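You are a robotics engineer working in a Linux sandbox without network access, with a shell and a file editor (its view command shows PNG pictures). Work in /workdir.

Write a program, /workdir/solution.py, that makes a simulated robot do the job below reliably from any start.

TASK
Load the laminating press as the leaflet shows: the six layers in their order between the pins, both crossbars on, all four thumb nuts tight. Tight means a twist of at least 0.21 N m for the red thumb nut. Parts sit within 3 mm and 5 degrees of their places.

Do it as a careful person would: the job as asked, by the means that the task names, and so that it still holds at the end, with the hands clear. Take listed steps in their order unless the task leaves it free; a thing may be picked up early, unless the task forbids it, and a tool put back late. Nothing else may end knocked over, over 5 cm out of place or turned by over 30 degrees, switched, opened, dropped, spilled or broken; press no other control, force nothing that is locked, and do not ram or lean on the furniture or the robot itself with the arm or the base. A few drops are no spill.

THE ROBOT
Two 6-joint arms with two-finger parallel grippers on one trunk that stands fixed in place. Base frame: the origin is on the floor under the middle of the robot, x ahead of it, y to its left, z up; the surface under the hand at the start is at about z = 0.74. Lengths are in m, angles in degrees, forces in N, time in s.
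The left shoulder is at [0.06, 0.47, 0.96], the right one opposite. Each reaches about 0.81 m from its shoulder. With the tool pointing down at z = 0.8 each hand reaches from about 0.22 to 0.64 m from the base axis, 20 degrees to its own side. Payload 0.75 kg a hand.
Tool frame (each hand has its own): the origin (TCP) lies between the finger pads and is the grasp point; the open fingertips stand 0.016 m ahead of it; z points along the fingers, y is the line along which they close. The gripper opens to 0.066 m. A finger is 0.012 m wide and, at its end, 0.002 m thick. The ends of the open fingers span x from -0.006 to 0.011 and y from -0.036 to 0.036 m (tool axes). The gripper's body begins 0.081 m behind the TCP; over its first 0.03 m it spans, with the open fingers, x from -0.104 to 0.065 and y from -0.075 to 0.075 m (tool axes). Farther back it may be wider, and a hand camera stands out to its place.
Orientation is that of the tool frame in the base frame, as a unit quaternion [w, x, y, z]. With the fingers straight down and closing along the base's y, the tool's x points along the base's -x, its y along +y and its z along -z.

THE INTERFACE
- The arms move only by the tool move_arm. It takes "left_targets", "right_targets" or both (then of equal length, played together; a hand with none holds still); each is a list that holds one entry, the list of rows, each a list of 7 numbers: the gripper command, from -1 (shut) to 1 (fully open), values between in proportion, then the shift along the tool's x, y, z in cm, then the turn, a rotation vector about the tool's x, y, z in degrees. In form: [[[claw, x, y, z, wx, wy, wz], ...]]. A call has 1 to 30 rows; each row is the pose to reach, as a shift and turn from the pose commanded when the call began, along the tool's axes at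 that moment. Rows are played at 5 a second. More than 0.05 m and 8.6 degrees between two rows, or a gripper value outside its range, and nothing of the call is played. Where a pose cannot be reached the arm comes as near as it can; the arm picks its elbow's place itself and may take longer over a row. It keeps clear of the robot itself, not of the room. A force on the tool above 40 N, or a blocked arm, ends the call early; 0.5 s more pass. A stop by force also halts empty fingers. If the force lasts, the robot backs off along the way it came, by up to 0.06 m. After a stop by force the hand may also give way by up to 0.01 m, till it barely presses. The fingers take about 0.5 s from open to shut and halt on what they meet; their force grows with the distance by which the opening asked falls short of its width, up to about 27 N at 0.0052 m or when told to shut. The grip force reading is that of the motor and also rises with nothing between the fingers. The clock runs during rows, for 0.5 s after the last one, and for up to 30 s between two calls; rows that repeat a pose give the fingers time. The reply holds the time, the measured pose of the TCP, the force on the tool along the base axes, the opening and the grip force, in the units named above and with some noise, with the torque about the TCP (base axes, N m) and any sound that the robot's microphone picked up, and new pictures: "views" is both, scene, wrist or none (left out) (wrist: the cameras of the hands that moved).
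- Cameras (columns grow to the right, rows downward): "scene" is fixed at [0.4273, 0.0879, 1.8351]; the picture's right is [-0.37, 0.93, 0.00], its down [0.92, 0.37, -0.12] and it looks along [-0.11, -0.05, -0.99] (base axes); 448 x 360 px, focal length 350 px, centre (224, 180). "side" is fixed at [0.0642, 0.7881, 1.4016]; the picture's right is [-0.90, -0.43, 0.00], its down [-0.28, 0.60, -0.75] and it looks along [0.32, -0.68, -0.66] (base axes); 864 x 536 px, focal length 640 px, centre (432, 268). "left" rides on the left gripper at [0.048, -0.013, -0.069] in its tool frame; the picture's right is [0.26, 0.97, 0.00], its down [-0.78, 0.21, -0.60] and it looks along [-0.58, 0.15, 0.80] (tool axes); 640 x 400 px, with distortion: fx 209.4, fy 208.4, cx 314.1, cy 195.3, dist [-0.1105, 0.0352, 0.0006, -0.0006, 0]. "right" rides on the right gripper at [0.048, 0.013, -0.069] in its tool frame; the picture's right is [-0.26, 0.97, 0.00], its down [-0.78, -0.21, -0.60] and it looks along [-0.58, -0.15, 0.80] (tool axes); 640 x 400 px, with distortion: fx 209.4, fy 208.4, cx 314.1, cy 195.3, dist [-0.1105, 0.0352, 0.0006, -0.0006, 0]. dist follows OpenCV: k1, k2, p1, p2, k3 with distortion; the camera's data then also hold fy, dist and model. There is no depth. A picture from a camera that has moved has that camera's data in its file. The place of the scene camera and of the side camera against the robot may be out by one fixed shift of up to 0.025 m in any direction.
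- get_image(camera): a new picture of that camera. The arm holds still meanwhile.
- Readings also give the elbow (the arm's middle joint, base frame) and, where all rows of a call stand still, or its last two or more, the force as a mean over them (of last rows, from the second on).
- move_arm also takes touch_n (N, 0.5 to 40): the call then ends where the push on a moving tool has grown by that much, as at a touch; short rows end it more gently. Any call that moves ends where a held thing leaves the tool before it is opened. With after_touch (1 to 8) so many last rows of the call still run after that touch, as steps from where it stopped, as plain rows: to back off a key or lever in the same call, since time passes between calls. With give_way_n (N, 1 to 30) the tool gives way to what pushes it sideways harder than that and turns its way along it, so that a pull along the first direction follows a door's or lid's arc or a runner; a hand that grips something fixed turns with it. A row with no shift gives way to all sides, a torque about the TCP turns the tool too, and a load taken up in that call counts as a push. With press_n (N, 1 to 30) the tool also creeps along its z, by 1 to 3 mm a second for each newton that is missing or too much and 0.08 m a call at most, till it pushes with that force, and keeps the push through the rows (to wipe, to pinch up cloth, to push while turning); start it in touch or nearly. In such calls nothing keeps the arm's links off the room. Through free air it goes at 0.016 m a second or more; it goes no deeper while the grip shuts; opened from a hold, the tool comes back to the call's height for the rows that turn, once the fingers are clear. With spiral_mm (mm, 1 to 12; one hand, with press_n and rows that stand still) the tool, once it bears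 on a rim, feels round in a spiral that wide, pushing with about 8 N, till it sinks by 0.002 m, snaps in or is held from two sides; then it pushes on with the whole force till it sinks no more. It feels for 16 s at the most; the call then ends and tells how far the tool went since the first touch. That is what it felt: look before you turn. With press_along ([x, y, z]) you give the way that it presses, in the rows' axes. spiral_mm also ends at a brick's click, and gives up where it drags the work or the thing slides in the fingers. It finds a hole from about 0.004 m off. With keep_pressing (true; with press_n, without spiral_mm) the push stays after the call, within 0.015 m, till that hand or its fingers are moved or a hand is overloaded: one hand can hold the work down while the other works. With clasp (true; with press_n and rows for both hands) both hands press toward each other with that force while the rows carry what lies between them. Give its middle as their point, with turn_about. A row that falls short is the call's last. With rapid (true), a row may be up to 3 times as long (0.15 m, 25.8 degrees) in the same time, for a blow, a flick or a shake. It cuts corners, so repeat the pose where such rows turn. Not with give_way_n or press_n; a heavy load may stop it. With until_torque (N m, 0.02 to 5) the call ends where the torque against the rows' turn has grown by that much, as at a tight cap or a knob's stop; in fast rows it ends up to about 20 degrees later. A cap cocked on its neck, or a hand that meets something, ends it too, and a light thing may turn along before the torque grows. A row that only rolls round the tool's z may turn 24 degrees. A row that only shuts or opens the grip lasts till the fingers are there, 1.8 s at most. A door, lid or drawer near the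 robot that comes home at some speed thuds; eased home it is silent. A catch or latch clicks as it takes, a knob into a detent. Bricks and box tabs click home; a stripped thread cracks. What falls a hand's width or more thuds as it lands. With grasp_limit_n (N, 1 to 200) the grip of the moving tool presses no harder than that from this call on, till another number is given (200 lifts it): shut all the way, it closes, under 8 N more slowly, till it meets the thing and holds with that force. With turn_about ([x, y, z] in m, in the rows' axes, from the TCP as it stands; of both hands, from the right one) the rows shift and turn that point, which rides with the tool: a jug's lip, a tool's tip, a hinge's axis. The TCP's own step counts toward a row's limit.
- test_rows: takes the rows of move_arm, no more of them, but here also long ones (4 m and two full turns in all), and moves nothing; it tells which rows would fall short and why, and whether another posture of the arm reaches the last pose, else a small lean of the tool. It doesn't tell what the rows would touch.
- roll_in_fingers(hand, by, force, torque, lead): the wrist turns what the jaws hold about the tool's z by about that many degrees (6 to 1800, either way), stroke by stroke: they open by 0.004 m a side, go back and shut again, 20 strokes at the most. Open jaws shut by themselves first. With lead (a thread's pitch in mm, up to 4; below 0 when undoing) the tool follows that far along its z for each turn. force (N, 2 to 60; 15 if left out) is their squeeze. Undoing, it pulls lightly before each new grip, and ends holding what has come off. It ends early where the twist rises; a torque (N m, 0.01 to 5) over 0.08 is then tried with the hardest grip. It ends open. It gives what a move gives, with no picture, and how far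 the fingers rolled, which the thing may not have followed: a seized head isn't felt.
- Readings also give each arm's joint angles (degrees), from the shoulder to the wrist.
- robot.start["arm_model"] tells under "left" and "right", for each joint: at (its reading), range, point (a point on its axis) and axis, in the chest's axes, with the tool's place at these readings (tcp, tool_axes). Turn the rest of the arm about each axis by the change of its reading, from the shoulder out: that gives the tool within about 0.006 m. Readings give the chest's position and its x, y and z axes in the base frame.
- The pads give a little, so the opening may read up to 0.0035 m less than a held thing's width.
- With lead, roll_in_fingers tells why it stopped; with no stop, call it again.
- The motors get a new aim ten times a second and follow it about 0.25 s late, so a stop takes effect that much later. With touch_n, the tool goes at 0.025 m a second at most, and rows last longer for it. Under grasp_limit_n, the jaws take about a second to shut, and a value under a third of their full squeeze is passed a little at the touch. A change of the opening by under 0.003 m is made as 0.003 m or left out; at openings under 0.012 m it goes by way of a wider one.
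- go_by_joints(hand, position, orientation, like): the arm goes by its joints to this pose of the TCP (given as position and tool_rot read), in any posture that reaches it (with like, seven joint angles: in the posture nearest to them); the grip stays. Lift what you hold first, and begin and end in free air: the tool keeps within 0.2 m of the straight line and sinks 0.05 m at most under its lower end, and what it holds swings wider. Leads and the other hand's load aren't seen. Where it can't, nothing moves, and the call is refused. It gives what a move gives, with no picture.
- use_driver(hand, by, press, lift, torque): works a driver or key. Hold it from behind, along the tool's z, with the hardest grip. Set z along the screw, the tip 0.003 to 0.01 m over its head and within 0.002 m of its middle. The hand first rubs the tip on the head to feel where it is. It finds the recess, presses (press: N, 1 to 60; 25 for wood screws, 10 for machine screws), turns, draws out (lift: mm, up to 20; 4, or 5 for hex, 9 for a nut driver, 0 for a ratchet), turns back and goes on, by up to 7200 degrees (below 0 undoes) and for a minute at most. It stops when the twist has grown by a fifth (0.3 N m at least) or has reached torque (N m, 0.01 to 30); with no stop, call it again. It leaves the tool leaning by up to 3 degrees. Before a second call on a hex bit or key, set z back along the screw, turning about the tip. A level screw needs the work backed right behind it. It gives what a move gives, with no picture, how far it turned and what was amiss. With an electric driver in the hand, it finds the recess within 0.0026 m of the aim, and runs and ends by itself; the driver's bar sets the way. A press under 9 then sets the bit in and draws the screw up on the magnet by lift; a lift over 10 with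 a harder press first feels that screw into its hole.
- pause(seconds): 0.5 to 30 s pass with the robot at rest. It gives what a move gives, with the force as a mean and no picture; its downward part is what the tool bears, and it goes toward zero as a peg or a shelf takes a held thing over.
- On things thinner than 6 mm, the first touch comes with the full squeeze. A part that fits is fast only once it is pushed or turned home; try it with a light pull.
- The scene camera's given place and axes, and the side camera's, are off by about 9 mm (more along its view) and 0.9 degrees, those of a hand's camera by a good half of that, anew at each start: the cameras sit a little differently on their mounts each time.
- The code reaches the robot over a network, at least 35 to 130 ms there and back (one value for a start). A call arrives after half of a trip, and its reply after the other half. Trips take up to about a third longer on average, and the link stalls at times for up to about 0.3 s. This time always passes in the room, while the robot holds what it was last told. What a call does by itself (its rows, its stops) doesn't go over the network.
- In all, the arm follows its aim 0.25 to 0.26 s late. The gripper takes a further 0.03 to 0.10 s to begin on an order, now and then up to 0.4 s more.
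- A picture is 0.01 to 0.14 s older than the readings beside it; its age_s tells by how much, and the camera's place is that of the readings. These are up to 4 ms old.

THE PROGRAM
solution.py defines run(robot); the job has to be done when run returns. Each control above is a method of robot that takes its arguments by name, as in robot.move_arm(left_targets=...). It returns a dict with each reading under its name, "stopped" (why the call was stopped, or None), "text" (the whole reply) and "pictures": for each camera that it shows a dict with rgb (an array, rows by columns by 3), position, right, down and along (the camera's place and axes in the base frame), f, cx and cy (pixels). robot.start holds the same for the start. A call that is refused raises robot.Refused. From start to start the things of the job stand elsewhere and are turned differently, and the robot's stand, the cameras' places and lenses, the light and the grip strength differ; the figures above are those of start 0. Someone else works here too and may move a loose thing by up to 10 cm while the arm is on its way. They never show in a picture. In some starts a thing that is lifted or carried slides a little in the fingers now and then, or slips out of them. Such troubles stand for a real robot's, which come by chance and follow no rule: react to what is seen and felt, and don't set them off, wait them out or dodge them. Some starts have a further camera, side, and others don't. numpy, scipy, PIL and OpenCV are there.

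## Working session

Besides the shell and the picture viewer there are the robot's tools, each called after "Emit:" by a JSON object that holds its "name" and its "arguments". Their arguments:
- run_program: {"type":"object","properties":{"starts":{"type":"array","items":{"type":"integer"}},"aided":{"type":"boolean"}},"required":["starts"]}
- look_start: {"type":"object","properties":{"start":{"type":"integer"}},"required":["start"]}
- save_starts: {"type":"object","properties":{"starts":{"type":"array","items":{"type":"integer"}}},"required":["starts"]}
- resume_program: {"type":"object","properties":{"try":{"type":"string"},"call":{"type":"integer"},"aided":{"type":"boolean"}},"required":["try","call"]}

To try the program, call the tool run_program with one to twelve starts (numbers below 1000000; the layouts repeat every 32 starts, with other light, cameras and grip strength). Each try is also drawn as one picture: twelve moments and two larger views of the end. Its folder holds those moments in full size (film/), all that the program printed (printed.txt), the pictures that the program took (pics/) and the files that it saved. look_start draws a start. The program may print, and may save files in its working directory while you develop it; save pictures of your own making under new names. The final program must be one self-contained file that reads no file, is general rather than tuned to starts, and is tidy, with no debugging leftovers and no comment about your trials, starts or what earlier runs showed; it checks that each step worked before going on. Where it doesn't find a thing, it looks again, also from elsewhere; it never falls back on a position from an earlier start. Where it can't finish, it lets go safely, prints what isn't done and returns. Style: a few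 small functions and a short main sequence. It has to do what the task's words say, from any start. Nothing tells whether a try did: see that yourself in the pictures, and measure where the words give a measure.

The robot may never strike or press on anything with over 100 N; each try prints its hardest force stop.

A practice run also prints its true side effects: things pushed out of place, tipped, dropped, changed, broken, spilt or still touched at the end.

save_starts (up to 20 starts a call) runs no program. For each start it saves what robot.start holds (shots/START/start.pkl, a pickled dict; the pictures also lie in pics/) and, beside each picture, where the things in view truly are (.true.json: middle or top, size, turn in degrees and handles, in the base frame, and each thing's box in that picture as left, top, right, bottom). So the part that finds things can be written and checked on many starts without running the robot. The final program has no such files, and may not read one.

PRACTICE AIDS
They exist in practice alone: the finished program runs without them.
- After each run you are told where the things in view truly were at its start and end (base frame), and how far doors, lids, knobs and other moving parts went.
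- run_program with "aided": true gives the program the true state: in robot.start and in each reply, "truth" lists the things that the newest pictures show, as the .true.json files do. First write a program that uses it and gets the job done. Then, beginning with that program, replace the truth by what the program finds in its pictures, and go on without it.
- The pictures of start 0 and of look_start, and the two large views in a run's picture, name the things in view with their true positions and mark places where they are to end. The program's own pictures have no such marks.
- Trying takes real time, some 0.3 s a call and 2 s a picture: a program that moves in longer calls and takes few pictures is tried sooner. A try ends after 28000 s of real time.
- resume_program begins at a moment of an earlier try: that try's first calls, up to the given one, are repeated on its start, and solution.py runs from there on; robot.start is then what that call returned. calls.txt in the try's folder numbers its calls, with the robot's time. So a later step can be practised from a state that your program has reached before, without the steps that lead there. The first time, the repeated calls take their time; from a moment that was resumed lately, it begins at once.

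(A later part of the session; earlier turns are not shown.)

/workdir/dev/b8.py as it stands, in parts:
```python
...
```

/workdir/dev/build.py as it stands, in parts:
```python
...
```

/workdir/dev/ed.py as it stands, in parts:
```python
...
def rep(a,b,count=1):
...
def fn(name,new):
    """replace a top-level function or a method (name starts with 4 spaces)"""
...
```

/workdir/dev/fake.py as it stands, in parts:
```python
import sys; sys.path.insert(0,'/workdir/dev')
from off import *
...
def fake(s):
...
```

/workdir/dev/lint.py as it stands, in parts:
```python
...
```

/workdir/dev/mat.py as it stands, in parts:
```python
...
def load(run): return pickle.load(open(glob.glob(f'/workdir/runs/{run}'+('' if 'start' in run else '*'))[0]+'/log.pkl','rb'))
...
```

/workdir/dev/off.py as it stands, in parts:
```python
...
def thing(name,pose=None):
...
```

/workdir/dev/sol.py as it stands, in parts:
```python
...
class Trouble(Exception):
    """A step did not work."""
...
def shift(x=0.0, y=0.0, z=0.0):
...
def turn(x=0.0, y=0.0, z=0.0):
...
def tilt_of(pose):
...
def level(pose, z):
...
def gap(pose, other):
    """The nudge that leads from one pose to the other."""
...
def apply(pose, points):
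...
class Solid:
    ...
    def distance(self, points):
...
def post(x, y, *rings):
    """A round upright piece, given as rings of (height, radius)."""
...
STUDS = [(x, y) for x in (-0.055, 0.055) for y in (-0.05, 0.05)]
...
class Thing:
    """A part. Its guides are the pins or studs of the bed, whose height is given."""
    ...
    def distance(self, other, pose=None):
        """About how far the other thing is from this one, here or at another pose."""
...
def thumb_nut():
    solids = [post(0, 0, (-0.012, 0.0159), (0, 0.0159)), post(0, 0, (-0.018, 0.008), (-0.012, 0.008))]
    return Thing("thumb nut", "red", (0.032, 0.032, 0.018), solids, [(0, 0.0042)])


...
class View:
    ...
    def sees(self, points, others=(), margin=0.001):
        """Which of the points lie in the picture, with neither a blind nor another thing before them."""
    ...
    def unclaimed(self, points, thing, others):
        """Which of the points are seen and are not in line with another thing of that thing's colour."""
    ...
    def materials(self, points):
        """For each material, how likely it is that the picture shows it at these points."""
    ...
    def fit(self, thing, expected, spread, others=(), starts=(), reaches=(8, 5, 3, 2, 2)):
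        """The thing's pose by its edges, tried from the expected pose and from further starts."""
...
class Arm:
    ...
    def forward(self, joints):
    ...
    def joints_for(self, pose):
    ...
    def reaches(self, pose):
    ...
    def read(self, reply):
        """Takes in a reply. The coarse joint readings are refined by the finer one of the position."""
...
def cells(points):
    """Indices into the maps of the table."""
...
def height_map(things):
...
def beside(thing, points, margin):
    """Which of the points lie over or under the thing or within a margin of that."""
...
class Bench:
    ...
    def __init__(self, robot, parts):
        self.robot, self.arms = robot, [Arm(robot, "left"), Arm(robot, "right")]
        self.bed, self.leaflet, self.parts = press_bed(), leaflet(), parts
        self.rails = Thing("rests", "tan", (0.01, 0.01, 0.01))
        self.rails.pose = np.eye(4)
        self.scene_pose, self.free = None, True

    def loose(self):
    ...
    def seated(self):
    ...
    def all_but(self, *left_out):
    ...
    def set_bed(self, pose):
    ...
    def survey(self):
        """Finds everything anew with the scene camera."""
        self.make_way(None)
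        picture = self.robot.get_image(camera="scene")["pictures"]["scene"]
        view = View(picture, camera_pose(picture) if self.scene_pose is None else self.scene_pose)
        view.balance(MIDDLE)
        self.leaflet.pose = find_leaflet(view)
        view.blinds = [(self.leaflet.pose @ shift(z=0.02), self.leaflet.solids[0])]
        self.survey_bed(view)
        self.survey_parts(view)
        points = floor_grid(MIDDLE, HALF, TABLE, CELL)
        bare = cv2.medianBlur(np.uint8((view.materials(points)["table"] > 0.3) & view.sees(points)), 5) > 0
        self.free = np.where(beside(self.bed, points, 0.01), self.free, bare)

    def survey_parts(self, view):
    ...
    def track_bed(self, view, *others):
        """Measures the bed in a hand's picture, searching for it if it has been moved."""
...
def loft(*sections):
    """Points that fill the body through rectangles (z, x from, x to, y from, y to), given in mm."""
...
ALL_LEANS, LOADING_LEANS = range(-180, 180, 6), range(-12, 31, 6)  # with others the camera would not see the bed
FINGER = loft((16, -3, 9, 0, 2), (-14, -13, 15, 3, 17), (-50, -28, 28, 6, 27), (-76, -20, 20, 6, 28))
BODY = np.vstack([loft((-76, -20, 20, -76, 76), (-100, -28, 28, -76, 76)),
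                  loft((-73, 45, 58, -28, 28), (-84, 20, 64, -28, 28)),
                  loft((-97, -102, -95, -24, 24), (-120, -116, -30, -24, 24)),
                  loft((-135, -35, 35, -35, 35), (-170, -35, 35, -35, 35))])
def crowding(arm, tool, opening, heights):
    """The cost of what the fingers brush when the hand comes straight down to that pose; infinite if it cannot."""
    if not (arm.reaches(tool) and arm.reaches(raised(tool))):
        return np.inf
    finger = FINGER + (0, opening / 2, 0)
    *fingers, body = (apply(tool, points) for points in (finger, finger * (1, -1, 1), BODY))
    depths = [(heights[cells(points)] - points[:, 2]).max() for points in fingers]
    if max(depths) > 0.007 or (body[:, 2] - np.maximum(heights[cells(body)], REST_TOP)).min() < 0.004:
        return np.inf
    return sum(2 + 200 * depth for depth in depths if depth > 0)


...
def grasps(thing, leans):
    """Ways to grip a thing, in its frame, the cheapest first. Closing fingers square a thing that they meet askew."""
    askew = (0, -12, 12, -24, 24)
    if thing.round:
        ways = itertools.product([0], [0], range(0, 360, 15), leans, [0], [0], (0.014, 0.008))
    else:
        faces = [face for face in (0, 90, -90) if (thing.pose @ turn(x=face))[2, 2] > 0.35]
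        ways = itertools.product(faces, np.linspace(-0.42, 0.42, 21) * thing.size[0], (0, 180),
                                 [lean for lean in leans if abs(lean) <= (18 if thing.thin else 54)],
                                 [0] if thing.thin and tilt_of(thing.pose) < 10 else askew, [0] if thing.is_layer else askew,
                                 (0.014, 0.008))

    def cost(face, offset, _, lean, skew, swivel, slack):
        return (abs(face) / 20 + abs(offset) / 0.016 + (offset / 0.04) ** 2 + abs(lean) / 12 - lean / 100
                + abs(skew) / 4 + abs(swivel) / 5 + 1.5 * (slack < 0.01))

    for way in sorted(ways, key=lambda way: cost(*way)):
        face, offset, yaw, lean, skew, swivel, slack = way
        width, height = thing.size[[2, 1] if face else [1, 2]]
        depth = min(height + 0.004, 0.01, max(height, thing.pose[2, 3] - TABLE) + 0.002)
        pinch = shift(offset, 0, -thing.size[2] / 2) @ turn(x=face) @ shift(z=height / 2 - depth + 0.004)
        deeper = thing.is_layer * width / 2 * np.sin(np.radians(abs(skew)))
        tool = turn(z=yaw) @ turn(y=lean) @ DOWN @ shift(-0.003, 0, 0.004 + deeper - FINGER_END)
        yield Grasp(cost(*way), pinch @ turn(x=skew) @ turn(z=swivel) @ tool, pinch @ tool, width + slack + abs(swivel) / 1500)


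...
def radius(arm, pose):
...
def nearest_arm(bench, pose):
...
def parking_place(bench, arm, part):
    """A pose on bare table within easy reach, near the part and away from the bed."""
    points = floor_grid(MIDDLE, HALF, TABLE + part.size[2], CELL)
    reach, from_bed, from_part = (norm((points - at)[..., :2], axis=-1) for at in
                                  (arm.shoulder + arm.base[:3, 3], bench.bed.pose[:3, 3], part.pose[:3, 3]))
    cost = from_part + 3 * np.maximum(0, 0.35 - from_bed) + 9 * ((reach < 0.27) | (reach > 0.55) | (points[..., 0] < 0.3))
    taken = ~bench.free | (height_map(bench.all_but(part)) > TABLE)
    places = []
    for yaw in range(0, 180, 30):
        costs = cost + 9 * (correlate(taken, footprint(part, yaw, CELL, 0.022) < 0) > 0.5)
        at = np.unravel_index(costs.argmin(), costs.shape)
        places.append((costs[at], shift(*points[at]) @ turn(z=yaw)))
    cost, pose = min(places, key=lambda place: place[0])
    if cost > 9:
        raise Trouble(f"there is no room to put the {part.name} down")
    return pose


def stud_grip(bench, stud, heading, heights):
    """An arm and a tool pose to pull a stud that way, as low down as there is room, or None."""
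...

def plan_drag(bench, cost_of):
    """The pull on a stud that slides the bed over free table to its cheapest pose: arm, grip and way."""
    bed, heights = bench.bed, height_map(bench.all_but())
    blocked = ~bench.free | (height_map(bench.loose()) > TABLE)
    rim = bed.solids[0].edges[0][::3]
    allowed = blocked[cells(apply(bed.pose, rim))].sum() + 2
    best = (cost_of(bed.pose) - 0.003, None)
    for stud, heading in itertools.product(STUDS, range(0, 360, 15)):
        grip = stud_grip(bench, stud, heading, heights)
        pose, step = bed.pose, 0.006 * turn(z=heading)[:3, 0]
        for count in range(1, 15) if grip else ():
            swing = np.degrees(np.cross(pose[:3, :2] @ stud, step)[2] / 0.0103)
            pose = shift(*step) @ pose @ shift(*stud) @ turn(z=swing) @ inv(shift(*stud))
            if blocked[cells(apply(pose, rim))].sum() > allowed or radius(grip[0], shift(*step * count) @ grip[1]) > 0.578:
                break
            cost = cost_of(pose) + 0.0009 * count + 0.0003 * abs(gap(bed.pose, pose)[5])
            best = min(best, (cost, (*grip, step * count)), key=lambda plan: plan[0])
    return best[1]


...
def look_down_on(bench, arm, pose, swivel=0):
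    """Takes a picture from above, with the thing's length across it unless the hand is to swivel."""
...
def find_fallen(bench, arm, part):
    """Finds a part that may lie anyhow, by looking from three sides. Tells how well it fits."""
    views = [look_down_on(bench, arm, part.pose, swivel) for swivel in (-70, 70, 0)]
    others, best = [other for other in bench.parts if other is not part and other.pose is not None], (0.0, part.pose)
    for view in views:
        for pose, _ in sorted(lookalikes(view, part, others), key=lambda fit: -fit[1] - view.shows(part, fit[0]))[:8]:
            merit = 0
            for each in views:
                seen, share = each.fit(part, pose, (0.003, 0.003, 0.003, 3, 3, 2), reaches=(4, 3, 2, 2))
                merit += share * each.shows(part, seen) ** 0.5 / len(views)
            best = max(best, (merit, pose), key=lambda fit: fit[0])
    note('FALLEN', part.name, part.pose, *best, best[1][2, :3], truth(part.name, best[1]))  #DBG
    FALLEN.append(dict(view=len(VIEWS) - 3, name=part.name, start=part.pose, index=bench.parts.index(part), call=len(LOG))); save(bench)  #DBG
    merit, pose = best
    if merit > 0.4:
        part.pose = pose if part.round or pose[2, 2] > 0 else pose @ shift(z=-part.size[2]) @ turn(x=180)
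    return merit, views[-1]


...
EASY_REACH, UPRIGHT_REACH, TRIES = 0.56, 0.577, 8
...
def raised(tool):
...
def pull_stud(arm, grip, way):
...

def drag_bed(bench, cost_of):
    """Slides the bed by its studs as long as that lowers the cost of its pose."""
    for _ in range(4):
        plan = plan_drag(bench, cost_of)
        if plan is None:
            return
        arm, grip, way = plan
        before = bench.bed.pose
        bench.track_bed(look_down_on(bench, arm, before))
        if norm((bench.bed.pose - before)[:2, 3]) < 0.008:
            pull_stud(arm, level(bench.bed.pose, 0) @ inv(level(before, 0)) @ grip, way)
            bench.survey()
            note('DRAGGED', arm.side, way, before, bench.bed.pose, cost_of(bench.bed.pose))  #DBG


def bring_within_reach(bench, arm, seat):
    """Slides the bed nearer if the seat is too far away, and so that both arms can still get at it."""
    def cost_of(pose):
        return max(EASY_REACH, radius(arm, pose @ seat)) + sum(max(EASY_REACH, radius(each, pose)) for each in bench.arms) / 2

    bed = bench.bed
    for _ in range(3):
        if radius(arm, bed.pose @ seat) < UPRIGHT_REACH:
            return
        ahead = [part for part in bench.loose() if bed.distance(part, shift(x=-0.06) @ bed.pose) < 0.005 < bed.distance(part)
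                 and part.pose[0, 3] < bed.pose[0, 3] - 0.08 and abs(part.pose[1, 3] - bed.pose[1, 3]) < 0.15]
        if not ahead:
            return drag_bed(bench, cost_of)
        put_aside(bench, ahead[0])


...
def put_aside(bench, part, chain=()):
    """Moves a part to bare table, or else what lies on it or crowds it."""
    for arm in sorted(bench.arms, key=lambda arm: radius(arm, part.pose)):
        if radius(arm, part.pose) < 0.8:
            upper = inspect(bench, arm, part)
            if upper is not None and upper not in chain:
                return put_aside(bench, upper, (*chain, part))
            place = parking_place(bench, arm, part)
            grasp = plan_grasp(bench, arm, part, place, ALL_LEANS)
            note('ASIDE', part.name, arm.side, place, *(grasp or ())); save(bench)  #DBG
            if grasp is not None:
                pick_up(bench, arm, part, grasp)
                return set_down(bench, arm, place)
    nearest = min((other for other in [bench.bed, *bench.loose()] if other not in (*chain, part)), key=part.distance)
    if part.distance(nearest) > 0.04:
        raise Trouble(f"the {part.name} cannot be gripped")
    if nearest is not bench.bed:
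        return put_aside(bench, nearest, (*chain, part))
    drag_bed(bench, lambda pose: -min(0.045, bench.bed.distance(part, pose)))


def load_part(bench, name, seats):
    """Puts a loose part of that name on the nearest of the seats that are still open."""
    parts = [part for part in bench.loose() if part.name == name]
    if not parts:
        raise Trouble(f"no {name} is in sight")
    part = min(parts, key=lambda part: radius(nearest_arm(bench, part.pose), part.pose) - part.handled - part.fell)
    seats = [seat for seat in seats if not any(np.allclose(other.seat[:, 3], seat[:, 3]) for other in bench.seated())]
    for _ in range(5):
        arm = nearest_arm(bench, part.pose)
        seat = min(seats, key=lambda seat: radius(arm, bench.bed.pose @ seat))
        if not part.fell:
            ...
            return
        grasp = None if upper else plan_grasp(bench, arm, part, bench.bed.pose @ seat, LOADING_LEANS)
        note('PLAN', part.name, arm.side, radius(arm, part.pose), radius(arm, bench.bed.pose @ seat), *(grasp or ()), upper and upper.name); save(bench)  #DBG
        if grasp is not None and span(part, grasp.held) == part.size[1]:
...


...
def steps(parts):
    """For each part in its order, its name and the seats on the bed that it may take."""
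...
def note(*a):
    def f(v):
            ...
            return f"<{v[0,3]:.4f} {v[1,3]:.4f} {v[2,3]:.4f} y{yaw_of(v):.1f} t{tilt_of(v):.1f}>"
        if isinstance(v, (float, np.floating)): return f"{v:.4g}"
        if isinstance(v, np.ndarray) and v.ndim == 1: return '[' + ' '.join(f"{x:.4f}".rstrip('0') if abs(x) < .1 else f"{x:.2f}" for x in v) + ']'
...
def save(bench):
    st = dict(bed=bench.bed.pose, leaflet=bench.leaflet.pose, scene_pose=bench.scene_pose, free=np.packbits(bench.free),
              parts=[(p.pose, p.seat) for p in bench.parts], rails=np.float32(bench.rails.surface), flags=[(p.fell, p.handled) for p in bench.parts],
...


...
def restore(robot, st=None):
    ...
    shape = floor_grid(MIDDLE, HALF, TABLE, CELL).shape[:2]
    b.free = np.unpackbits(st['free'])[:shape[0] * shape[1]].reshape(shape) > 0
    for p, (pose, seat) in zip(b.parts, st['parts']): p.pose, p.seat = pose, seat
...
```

View /workdir/pics/a.png

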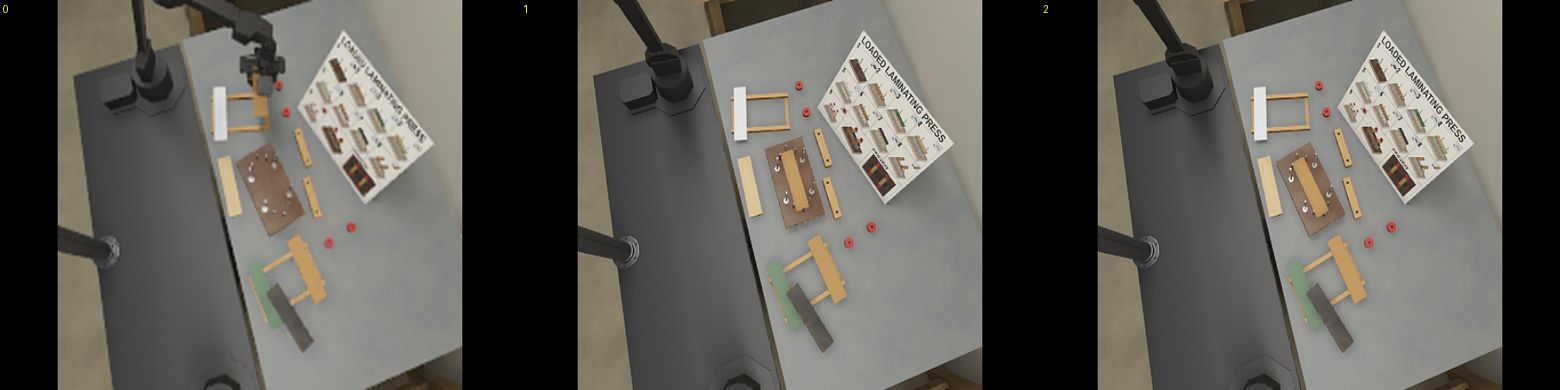

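```bash
cd /workdir && python3 - <<'E'
import sys; sys.path.insert(0,'dev')
from fake import *
L=load('023_start15')['log'];a=fake(15).arms[0]
for i,(n,kw,r) in enumerate(L):
    if 'body' in r['text']:
        a.read(r);P=apply(a.pose,BODY);print(P[P[:,0].argmin()],end=' ')
print()
for s in range(32):
    b=fake(s);print(s,[(p.name[:5],round(p.pose[0,3],3)) for p in b.parts if p.pose is not None and p.pose[0,3]<.27],end='; ')
E
cat > /tmp/e.py <<'E'
import sys; sys.path.insert(0,'/workdir/dev')
from ed import *
rep('''    solids = [post(0, 0, (-0.012, 0.0159), (0, 0.0159)), post(0, 0, (-0.018, 0.008), (-0.012, 0.008))]
    return Thing("thumb nut", "red", (0.032, 0.032, 0.018), solids, [(0, 0.0042)])''','''    head, collar = post(0, 0, (-0.012, 0.0159), (0, 0.0159)), post(0, 0, (-0.018, 0.009), (-0.012, 0.009))
    bore = post(0, 0, (-0.01805, 0.0042), (-0.018, 0.0042))
    return Thing("thumb nut", "red", (0.032, 0.032, 0.018), [head, collar, bore], [(0, 0.0042)])''')
rep('''    if not (arm.reaches(tool) and arm.reaches(raised(tool))):
        return np.inf
''','''    if not (arm.reaches(tool) and arm.reaches(raised(tool))) or apply(arm.forward(arm.joints_for(tool)), BODY)[:, 0].min() < STAND_FRONT:
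        return np.inf
''')
rep('''FINGER = loft(''','''STAND_FRONT = 0.165
FINGER = loft(''')
rep('''    askew = (0, -12, 12, -24, 24)
''','''    askew = (0, -5, 5, -12, 12, -24, 24)
''')
rep("[0] if thing.thin and tilt_of(thing.pose) < 10 else askew, [0] if thing.is_layer else askew,","askew[:3] if thing.thin and tilt_of(thing.pose) < 10 else askew, [0] if thing.is_layer else askew,")
rep('''        bare = cv2.medianBlur(np.uint8((view.materials(points)["table"] > 0.3) & view.sees(points)), 5) > 0
        self.free = np.where(beside(self.bed, points, 0.01), self.free, bare)
''','''        self.bare = cv2.medianBlur(np.uint8((view.materials(points)["table"] > 0.3) & view.sees(points)), 5) > 0
        under_parts = view.sees(points) & ~view.sees(points, self.loose(), 0.012)
        self.smooth = np.where(beside(self.bed, points, 0.01), self.smooth, self.bare | under_parts)
''')
rep("        self.scene_pose, self.free = None, True\n","        self.scene_pose = None\n        self.bare = self.smooth = True  # maps of where the table is empty, and where only loose parts are on it\n")
rep("taken = ~bench.free |","taken = ~bench.bare |")
fn('plan_drag','''
def in_the_way(bench, pose):
    """The loose parts that the bed would touch at that pose, or that it would leave no room to be gripped."""
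    def room(part, at):
        middle = bench.bed.solids[0].distance(apply(inv(at), part.pose[:3, 3]))
        return min(bench.bed.distance(part, at) - 0.01, middle - part.size[1] / 2 - 0.03)

    return [part for part in bench.loose() if norm((part.pose - pose)[:2, 3]) < 0.27
            and room(part, pose) < min(0, room(part, bench.bed.pose) - 0.002)]


def plan_drag(bench, cost_of, staying):
    """The pull on a stud that slides the bed to its cheapest pose: arm, grip, way and the parts in that way."""
    bed, heights, rim = bench.bed, height_map(bench.all_but()), bench.bed.solids[0].edges[0][::3]
    blocked = lambda pose: (~bench.smooth[cells(apply(pose, rim))]).sum()
    best = (cost_of(bed.pose) - 0.003, None)
    for stud, heading in itertools.product(STUDS, range(0, 360, 15)):
        grip = stud_grip(bench, stud, heading, heights)
        pose, step, parts = bed.pose, 0.006 * turn(z=heading)[:3, 0], set()
        for count in range(1, 15) if grip else ():
            swing = np.degrees(np.cross(pose[:3, :2] @ stud, step)[2] / 0.0103)
            pose = shift(*step) @ pose @ shift(*stud) @ turn(z=swing) @ inv(shift(*stud))
            parts = parts | set(in_the_way(bench, pose))
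            if blocked(pose) > blocked(bed.pose) + 2 or parts & set(staying) or radius(grip[0], shift(*step * count) @ grip[1]) > 0.578:
                break
            cost = cost_of(pose) + 0.0009 * count + 0.0003 * abs(gap(bed.pose, pose)[5]) + 0.008 * len(parts)
            best = min(best, (cost, (*grip, step * count, parts)), key=lambda plan: plan[0])
    return best[1]
''')
fn('drag_bed','''
def drag_bed(bench, cost_of, staying=()):
    """Slides the bed by a stud so as to lower the cost of its pose, or clears the way for that. Tells if it could."""
    plan = plan_drag(bench, cost_of, staying)
    if plan is None:
        return False
    arm, grip, way, parts = plan
    if parts:
        put_aside(bench, parts.pop(), staying)
        return True
    before = bench.bed.pose
    bench.track_bed(look_down_on(bench, arm, before))
    if norm((bench.bed.pose - before)[:2, 3]) < 0.008:
        pull_stud(arm, level(bench.bed.pose, 0) @ inv(level(before, 0)) @ grip, way)
        bench.survey()
        note('DRAGGED', arm.side, way, before, bench.bed.pose, cost_of(bench.bed.pose))  #DBG
    return True
''')
fn('bring_within_reach','''
def bring_within_reach(bench, arm, seat):
    """Slides the bed nearer if the seat is too far away, and so that both arms can still get at it."""
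    def cost_of(pose):
        return max(EASY_REACH, radius(arm, pose @ seat)) + sum(max(EASY_REACH, radius(each, pose)) for each in bench.arms) / 2

    for _ in range(8):
        if radius(arm, bench.bed.pose @ seat) < UPRIGHT_REACH or not drag_bed(bench, cost_of):
            return
''')
rep("    drag_bed(bench, lambda pose: -min(0.045, bench.bed.distance(part, pose)))\n","    if not drag_bed(bench, lambda pose: -min(0.045, bench.bed.distance(part, pose)), (*chain, part)):\n        raise Trouble(f\"the {part.name} cannot be gripped\")\n")
rep('''                seen, share = each.fit(part, pose, (0.003, 0.003, 0.003, 3, 3, 2), reaches=(4, 3, 2, 2))
                merit += share * each.shows(part, seen) ** 0.5 / len(views)''','''                pose, share = each.fit(part, pose, (0.003, 0.003, 0.003, 3, 3, 2), reaches=(4, 3, 2, 2))
                merit += share * each.shows(part, pose, others) ** 0.5 / len(views)''')
rep("view.shows(part, fit[0])","view.shows(part, fit[0], others)")
fn('    shows','''
    def shows(self, thing, pose, others=()):
        """How much of what would be seen of the thing's top at that pose has the thing's colour and is no other's."""
        points = apply(pose, thing.face)
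        return (self.materials(points)[thing.colour] * self.unclaimed(points, thing, others)).sum() / max(1, self.sees(points).sum())
''')
rep("free=np.packbits(bench.free)","free=np.packbits(bench.bare), smooth=np.packbits(bench.smooth)")
rep("    b.free = np.unpackbits(st['free'])[:shape[0] * shape[1]].reshape(shape) > 0","    b.bare, b.smooth = (np.unpackbits(st.get(k, st['free']))[:shape[0] * shape[1]].reshape(shape) > 0 for k in ('free', 'smooth'))")
rep("*(grasp or ()), upper","*(grasp or ())[:2], upper")
rep("place, *(grasp or ()))","place, *(grasp or ())[:2])")
rep('''return f"{v:.4g}"''','''return f"{round(v, 4):.3g}"''')
E
python3 /tmp/e.py; python3 dev/build.py; python3 dev/lint.py
cat > dev/t.py <<'E'
from fake import *
import time,sol
for s in range(32):
    b=fake(s);b.bare=b.smooth=b.free;t0=time.time();out=[]
    edge=min([.21]+[apply(p.pose,p.surface)[:,0].min() for p in [b.bed]+b.loose()])
    def drag(bench,cost_of,staying=()):
        plan=plan_drag(bench,cost_of,staying)
        if plan is None: return False
        arm,grip,way,parts=plan
        if parts: p=parts.pop();p.pose=None;out.append('-'+p.name[:3]);return True
        stud=min(STUDS,key=lambda st:norm(apply(b.bed.pose,(*st,0))[:2]-grip[:2,3]));n=round(norm(way)/.006);pose=b.bed.pose
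        for _ in range(n):
            pose=shift(*way/n)@pose@shift(*stud)@turn(z=np.degrees(np.cross(pose[:3,:2]@stud,way/n)[2]/.0103))@inv(shift(*stud))
        b.set_bed(pose);out.append('d');return True
    sol.drag_bed=drag
    for p,(name,seats) in zip(b.parts,steps(b.parts)):
        arm=b.arms[[0,1,0,0,1,1,0,1,0,0,1,1][b.parts.index(p)]] if p.pose is None else nearest_arm(b,p.pose)
        seats=[x for x in seats if not any(np.allclose(o.seat[:,3],x[:,3]) for o in b.seated())]
        seat=min(seats,key=lambda x:radius(arm,b.bed.pose@x))
        bring_within_reach(b,arm,seat);r=radius(arm,b.bed.pose@seat)
        out.append('.' if r<.578 else f'[{r:.3f}]');p.seat=seat;b.set_bed(b.bed.pose)
    print(s,''.join(out),np.round(b.bed.pose[:2,3],2),f'{time.time()-t0:.0f}s')
E
python3 dev/t.py
```

```text
[0.1511 0.0632 0.8992] [0.1618 0.0648 0.8636] [0.1624 0.0986 0.8504] [0.1622 0.0642 0.8713] [0.162  0.0636 0.8688] [0.152  0.0621 0.8986] [0.1624 0.0636 0.8757] [0.1626 0.0648 0.871 ] 
0 []; 1 []; 2 []; 3 []; 4 [('black', np.float64(0.258))]; 5 [('white', np.float64(0.257))]; 6 []; 7 []; 8 []; 9 []; 10 []; 11 []; 12 []; 13 [('green', np.float64(0.269)), ('plywo', np.float64(0.244)), ('white', np.float64(0.266))]; 14 []; 15 [('green', np.float64(0.261)), ('plywo', np.float64(0.234)), ('white', np.float64(0.268))]; 16 []; 17 [('plywo', np.float64(0.256)), ('white', np.float64(0.258))]; 18 [('black', np.float64(0.264))]; 19 []; 20 []; 21 []; 22 [('white', np.float64(0.257))]; 23 []; 24 []; 25 []; 26 [('green', np.float64(0.263)), ('white', np.float64(0.266))]; 27 [('plywo', np.float64(0.241))]; 28 []; 29 []; 30 []; 31 []; 1483 lines
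undefined STATE restore
unused restore
unused __getattr__
0 .-crod......d..... [ 0.33 -0.03] 1s
1 .-bla-gred......d....d. [0.35 0.  ] 3s
2 -whi-cord............ [0.36 0.  ] 1s
3 d.d........... [0.36 0.  ] 1s
4 -thu-cro-plydd............ [ 0.35 -0.02] 4s
5 ............ [ 0.36 -0.02] 0s
6 .-crod......d..... [ 0.35 -0.01] 2s
7 d............ [ 0.35 -0.02] 1s
8 d............ [ 0.36 -0.  ] 1s
9 .d-blad........... [0.31 0.03] 2s
10 .d........... [0.34 0.01] 1s
11 d...........d. [ 0.32 -0.05] 1s
12 d............ [0.36 0.  ] 1s
13 d.......d..... [ 0.31 -0.03] 1s
14 d.......d..... [ 0.35 -0.03] 1s
15 .-plyd........... [0.36 0.  ] 2s
16 d-whid............ [ 0.37 -0.  ] 2s
17 .d..........d. [ 0.31 -0.03] 1s
18 .-cordd......d..... [0.32 0.04] 3s
19 .-gred........... [0.36 0.  ] 1s
20 .-plyd-gred........... [ 0.37 -0.  ] 3s
21 -whid............ [ 0.33 -0.02] 1s
22 .-cordd........... [0.3  0.04] 2s
23 d...........d. [ 0.37 -0.  ] 1s
24 d............ [ 0.35 -0.01] 1s
25 -whidd.......d..... [ 0.33 -0.04] 3s
26 ............ [ 0.35 -0.02] 0s
27 -plyd............ [ 0.35 -0.01] 2s
28 d............ [ 0.35 -0.01] 1s
29 .-gred.d.......... [0.37 0.  ] 2s
30 -cord-whid............ [0.37 0.01] 3s
31 d-ply-whid.......d..... [ 0.33 -0.02] 3s
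```

```bash
cd /workdir && ls && wc -l src/*.py && ls runs | tail -20
```

```text
dev
pics
runs
shots
solution.py
src
start0
truth.txt
  101 src/dbg.py
  177 src/p1_geometry.py
  178 src/p2_vision.py
  263 src/p3_arm.py
  129 src/p4_bench.py
  164 src/p5_plans.py
  365 src/p6_handling.py
   74 src/p7_nuts.py
   32 src/p9_main.py
 1483 total
022_start13
022_start2
022_start4
022_start5
022_start6
022_start7
022_start8
022_start9
023_start1
023_start10
023_start11
023_start12
023_start14
023_start15
023_start16
023_start2
023_start4
023_start5
023_start7
023_start8
```

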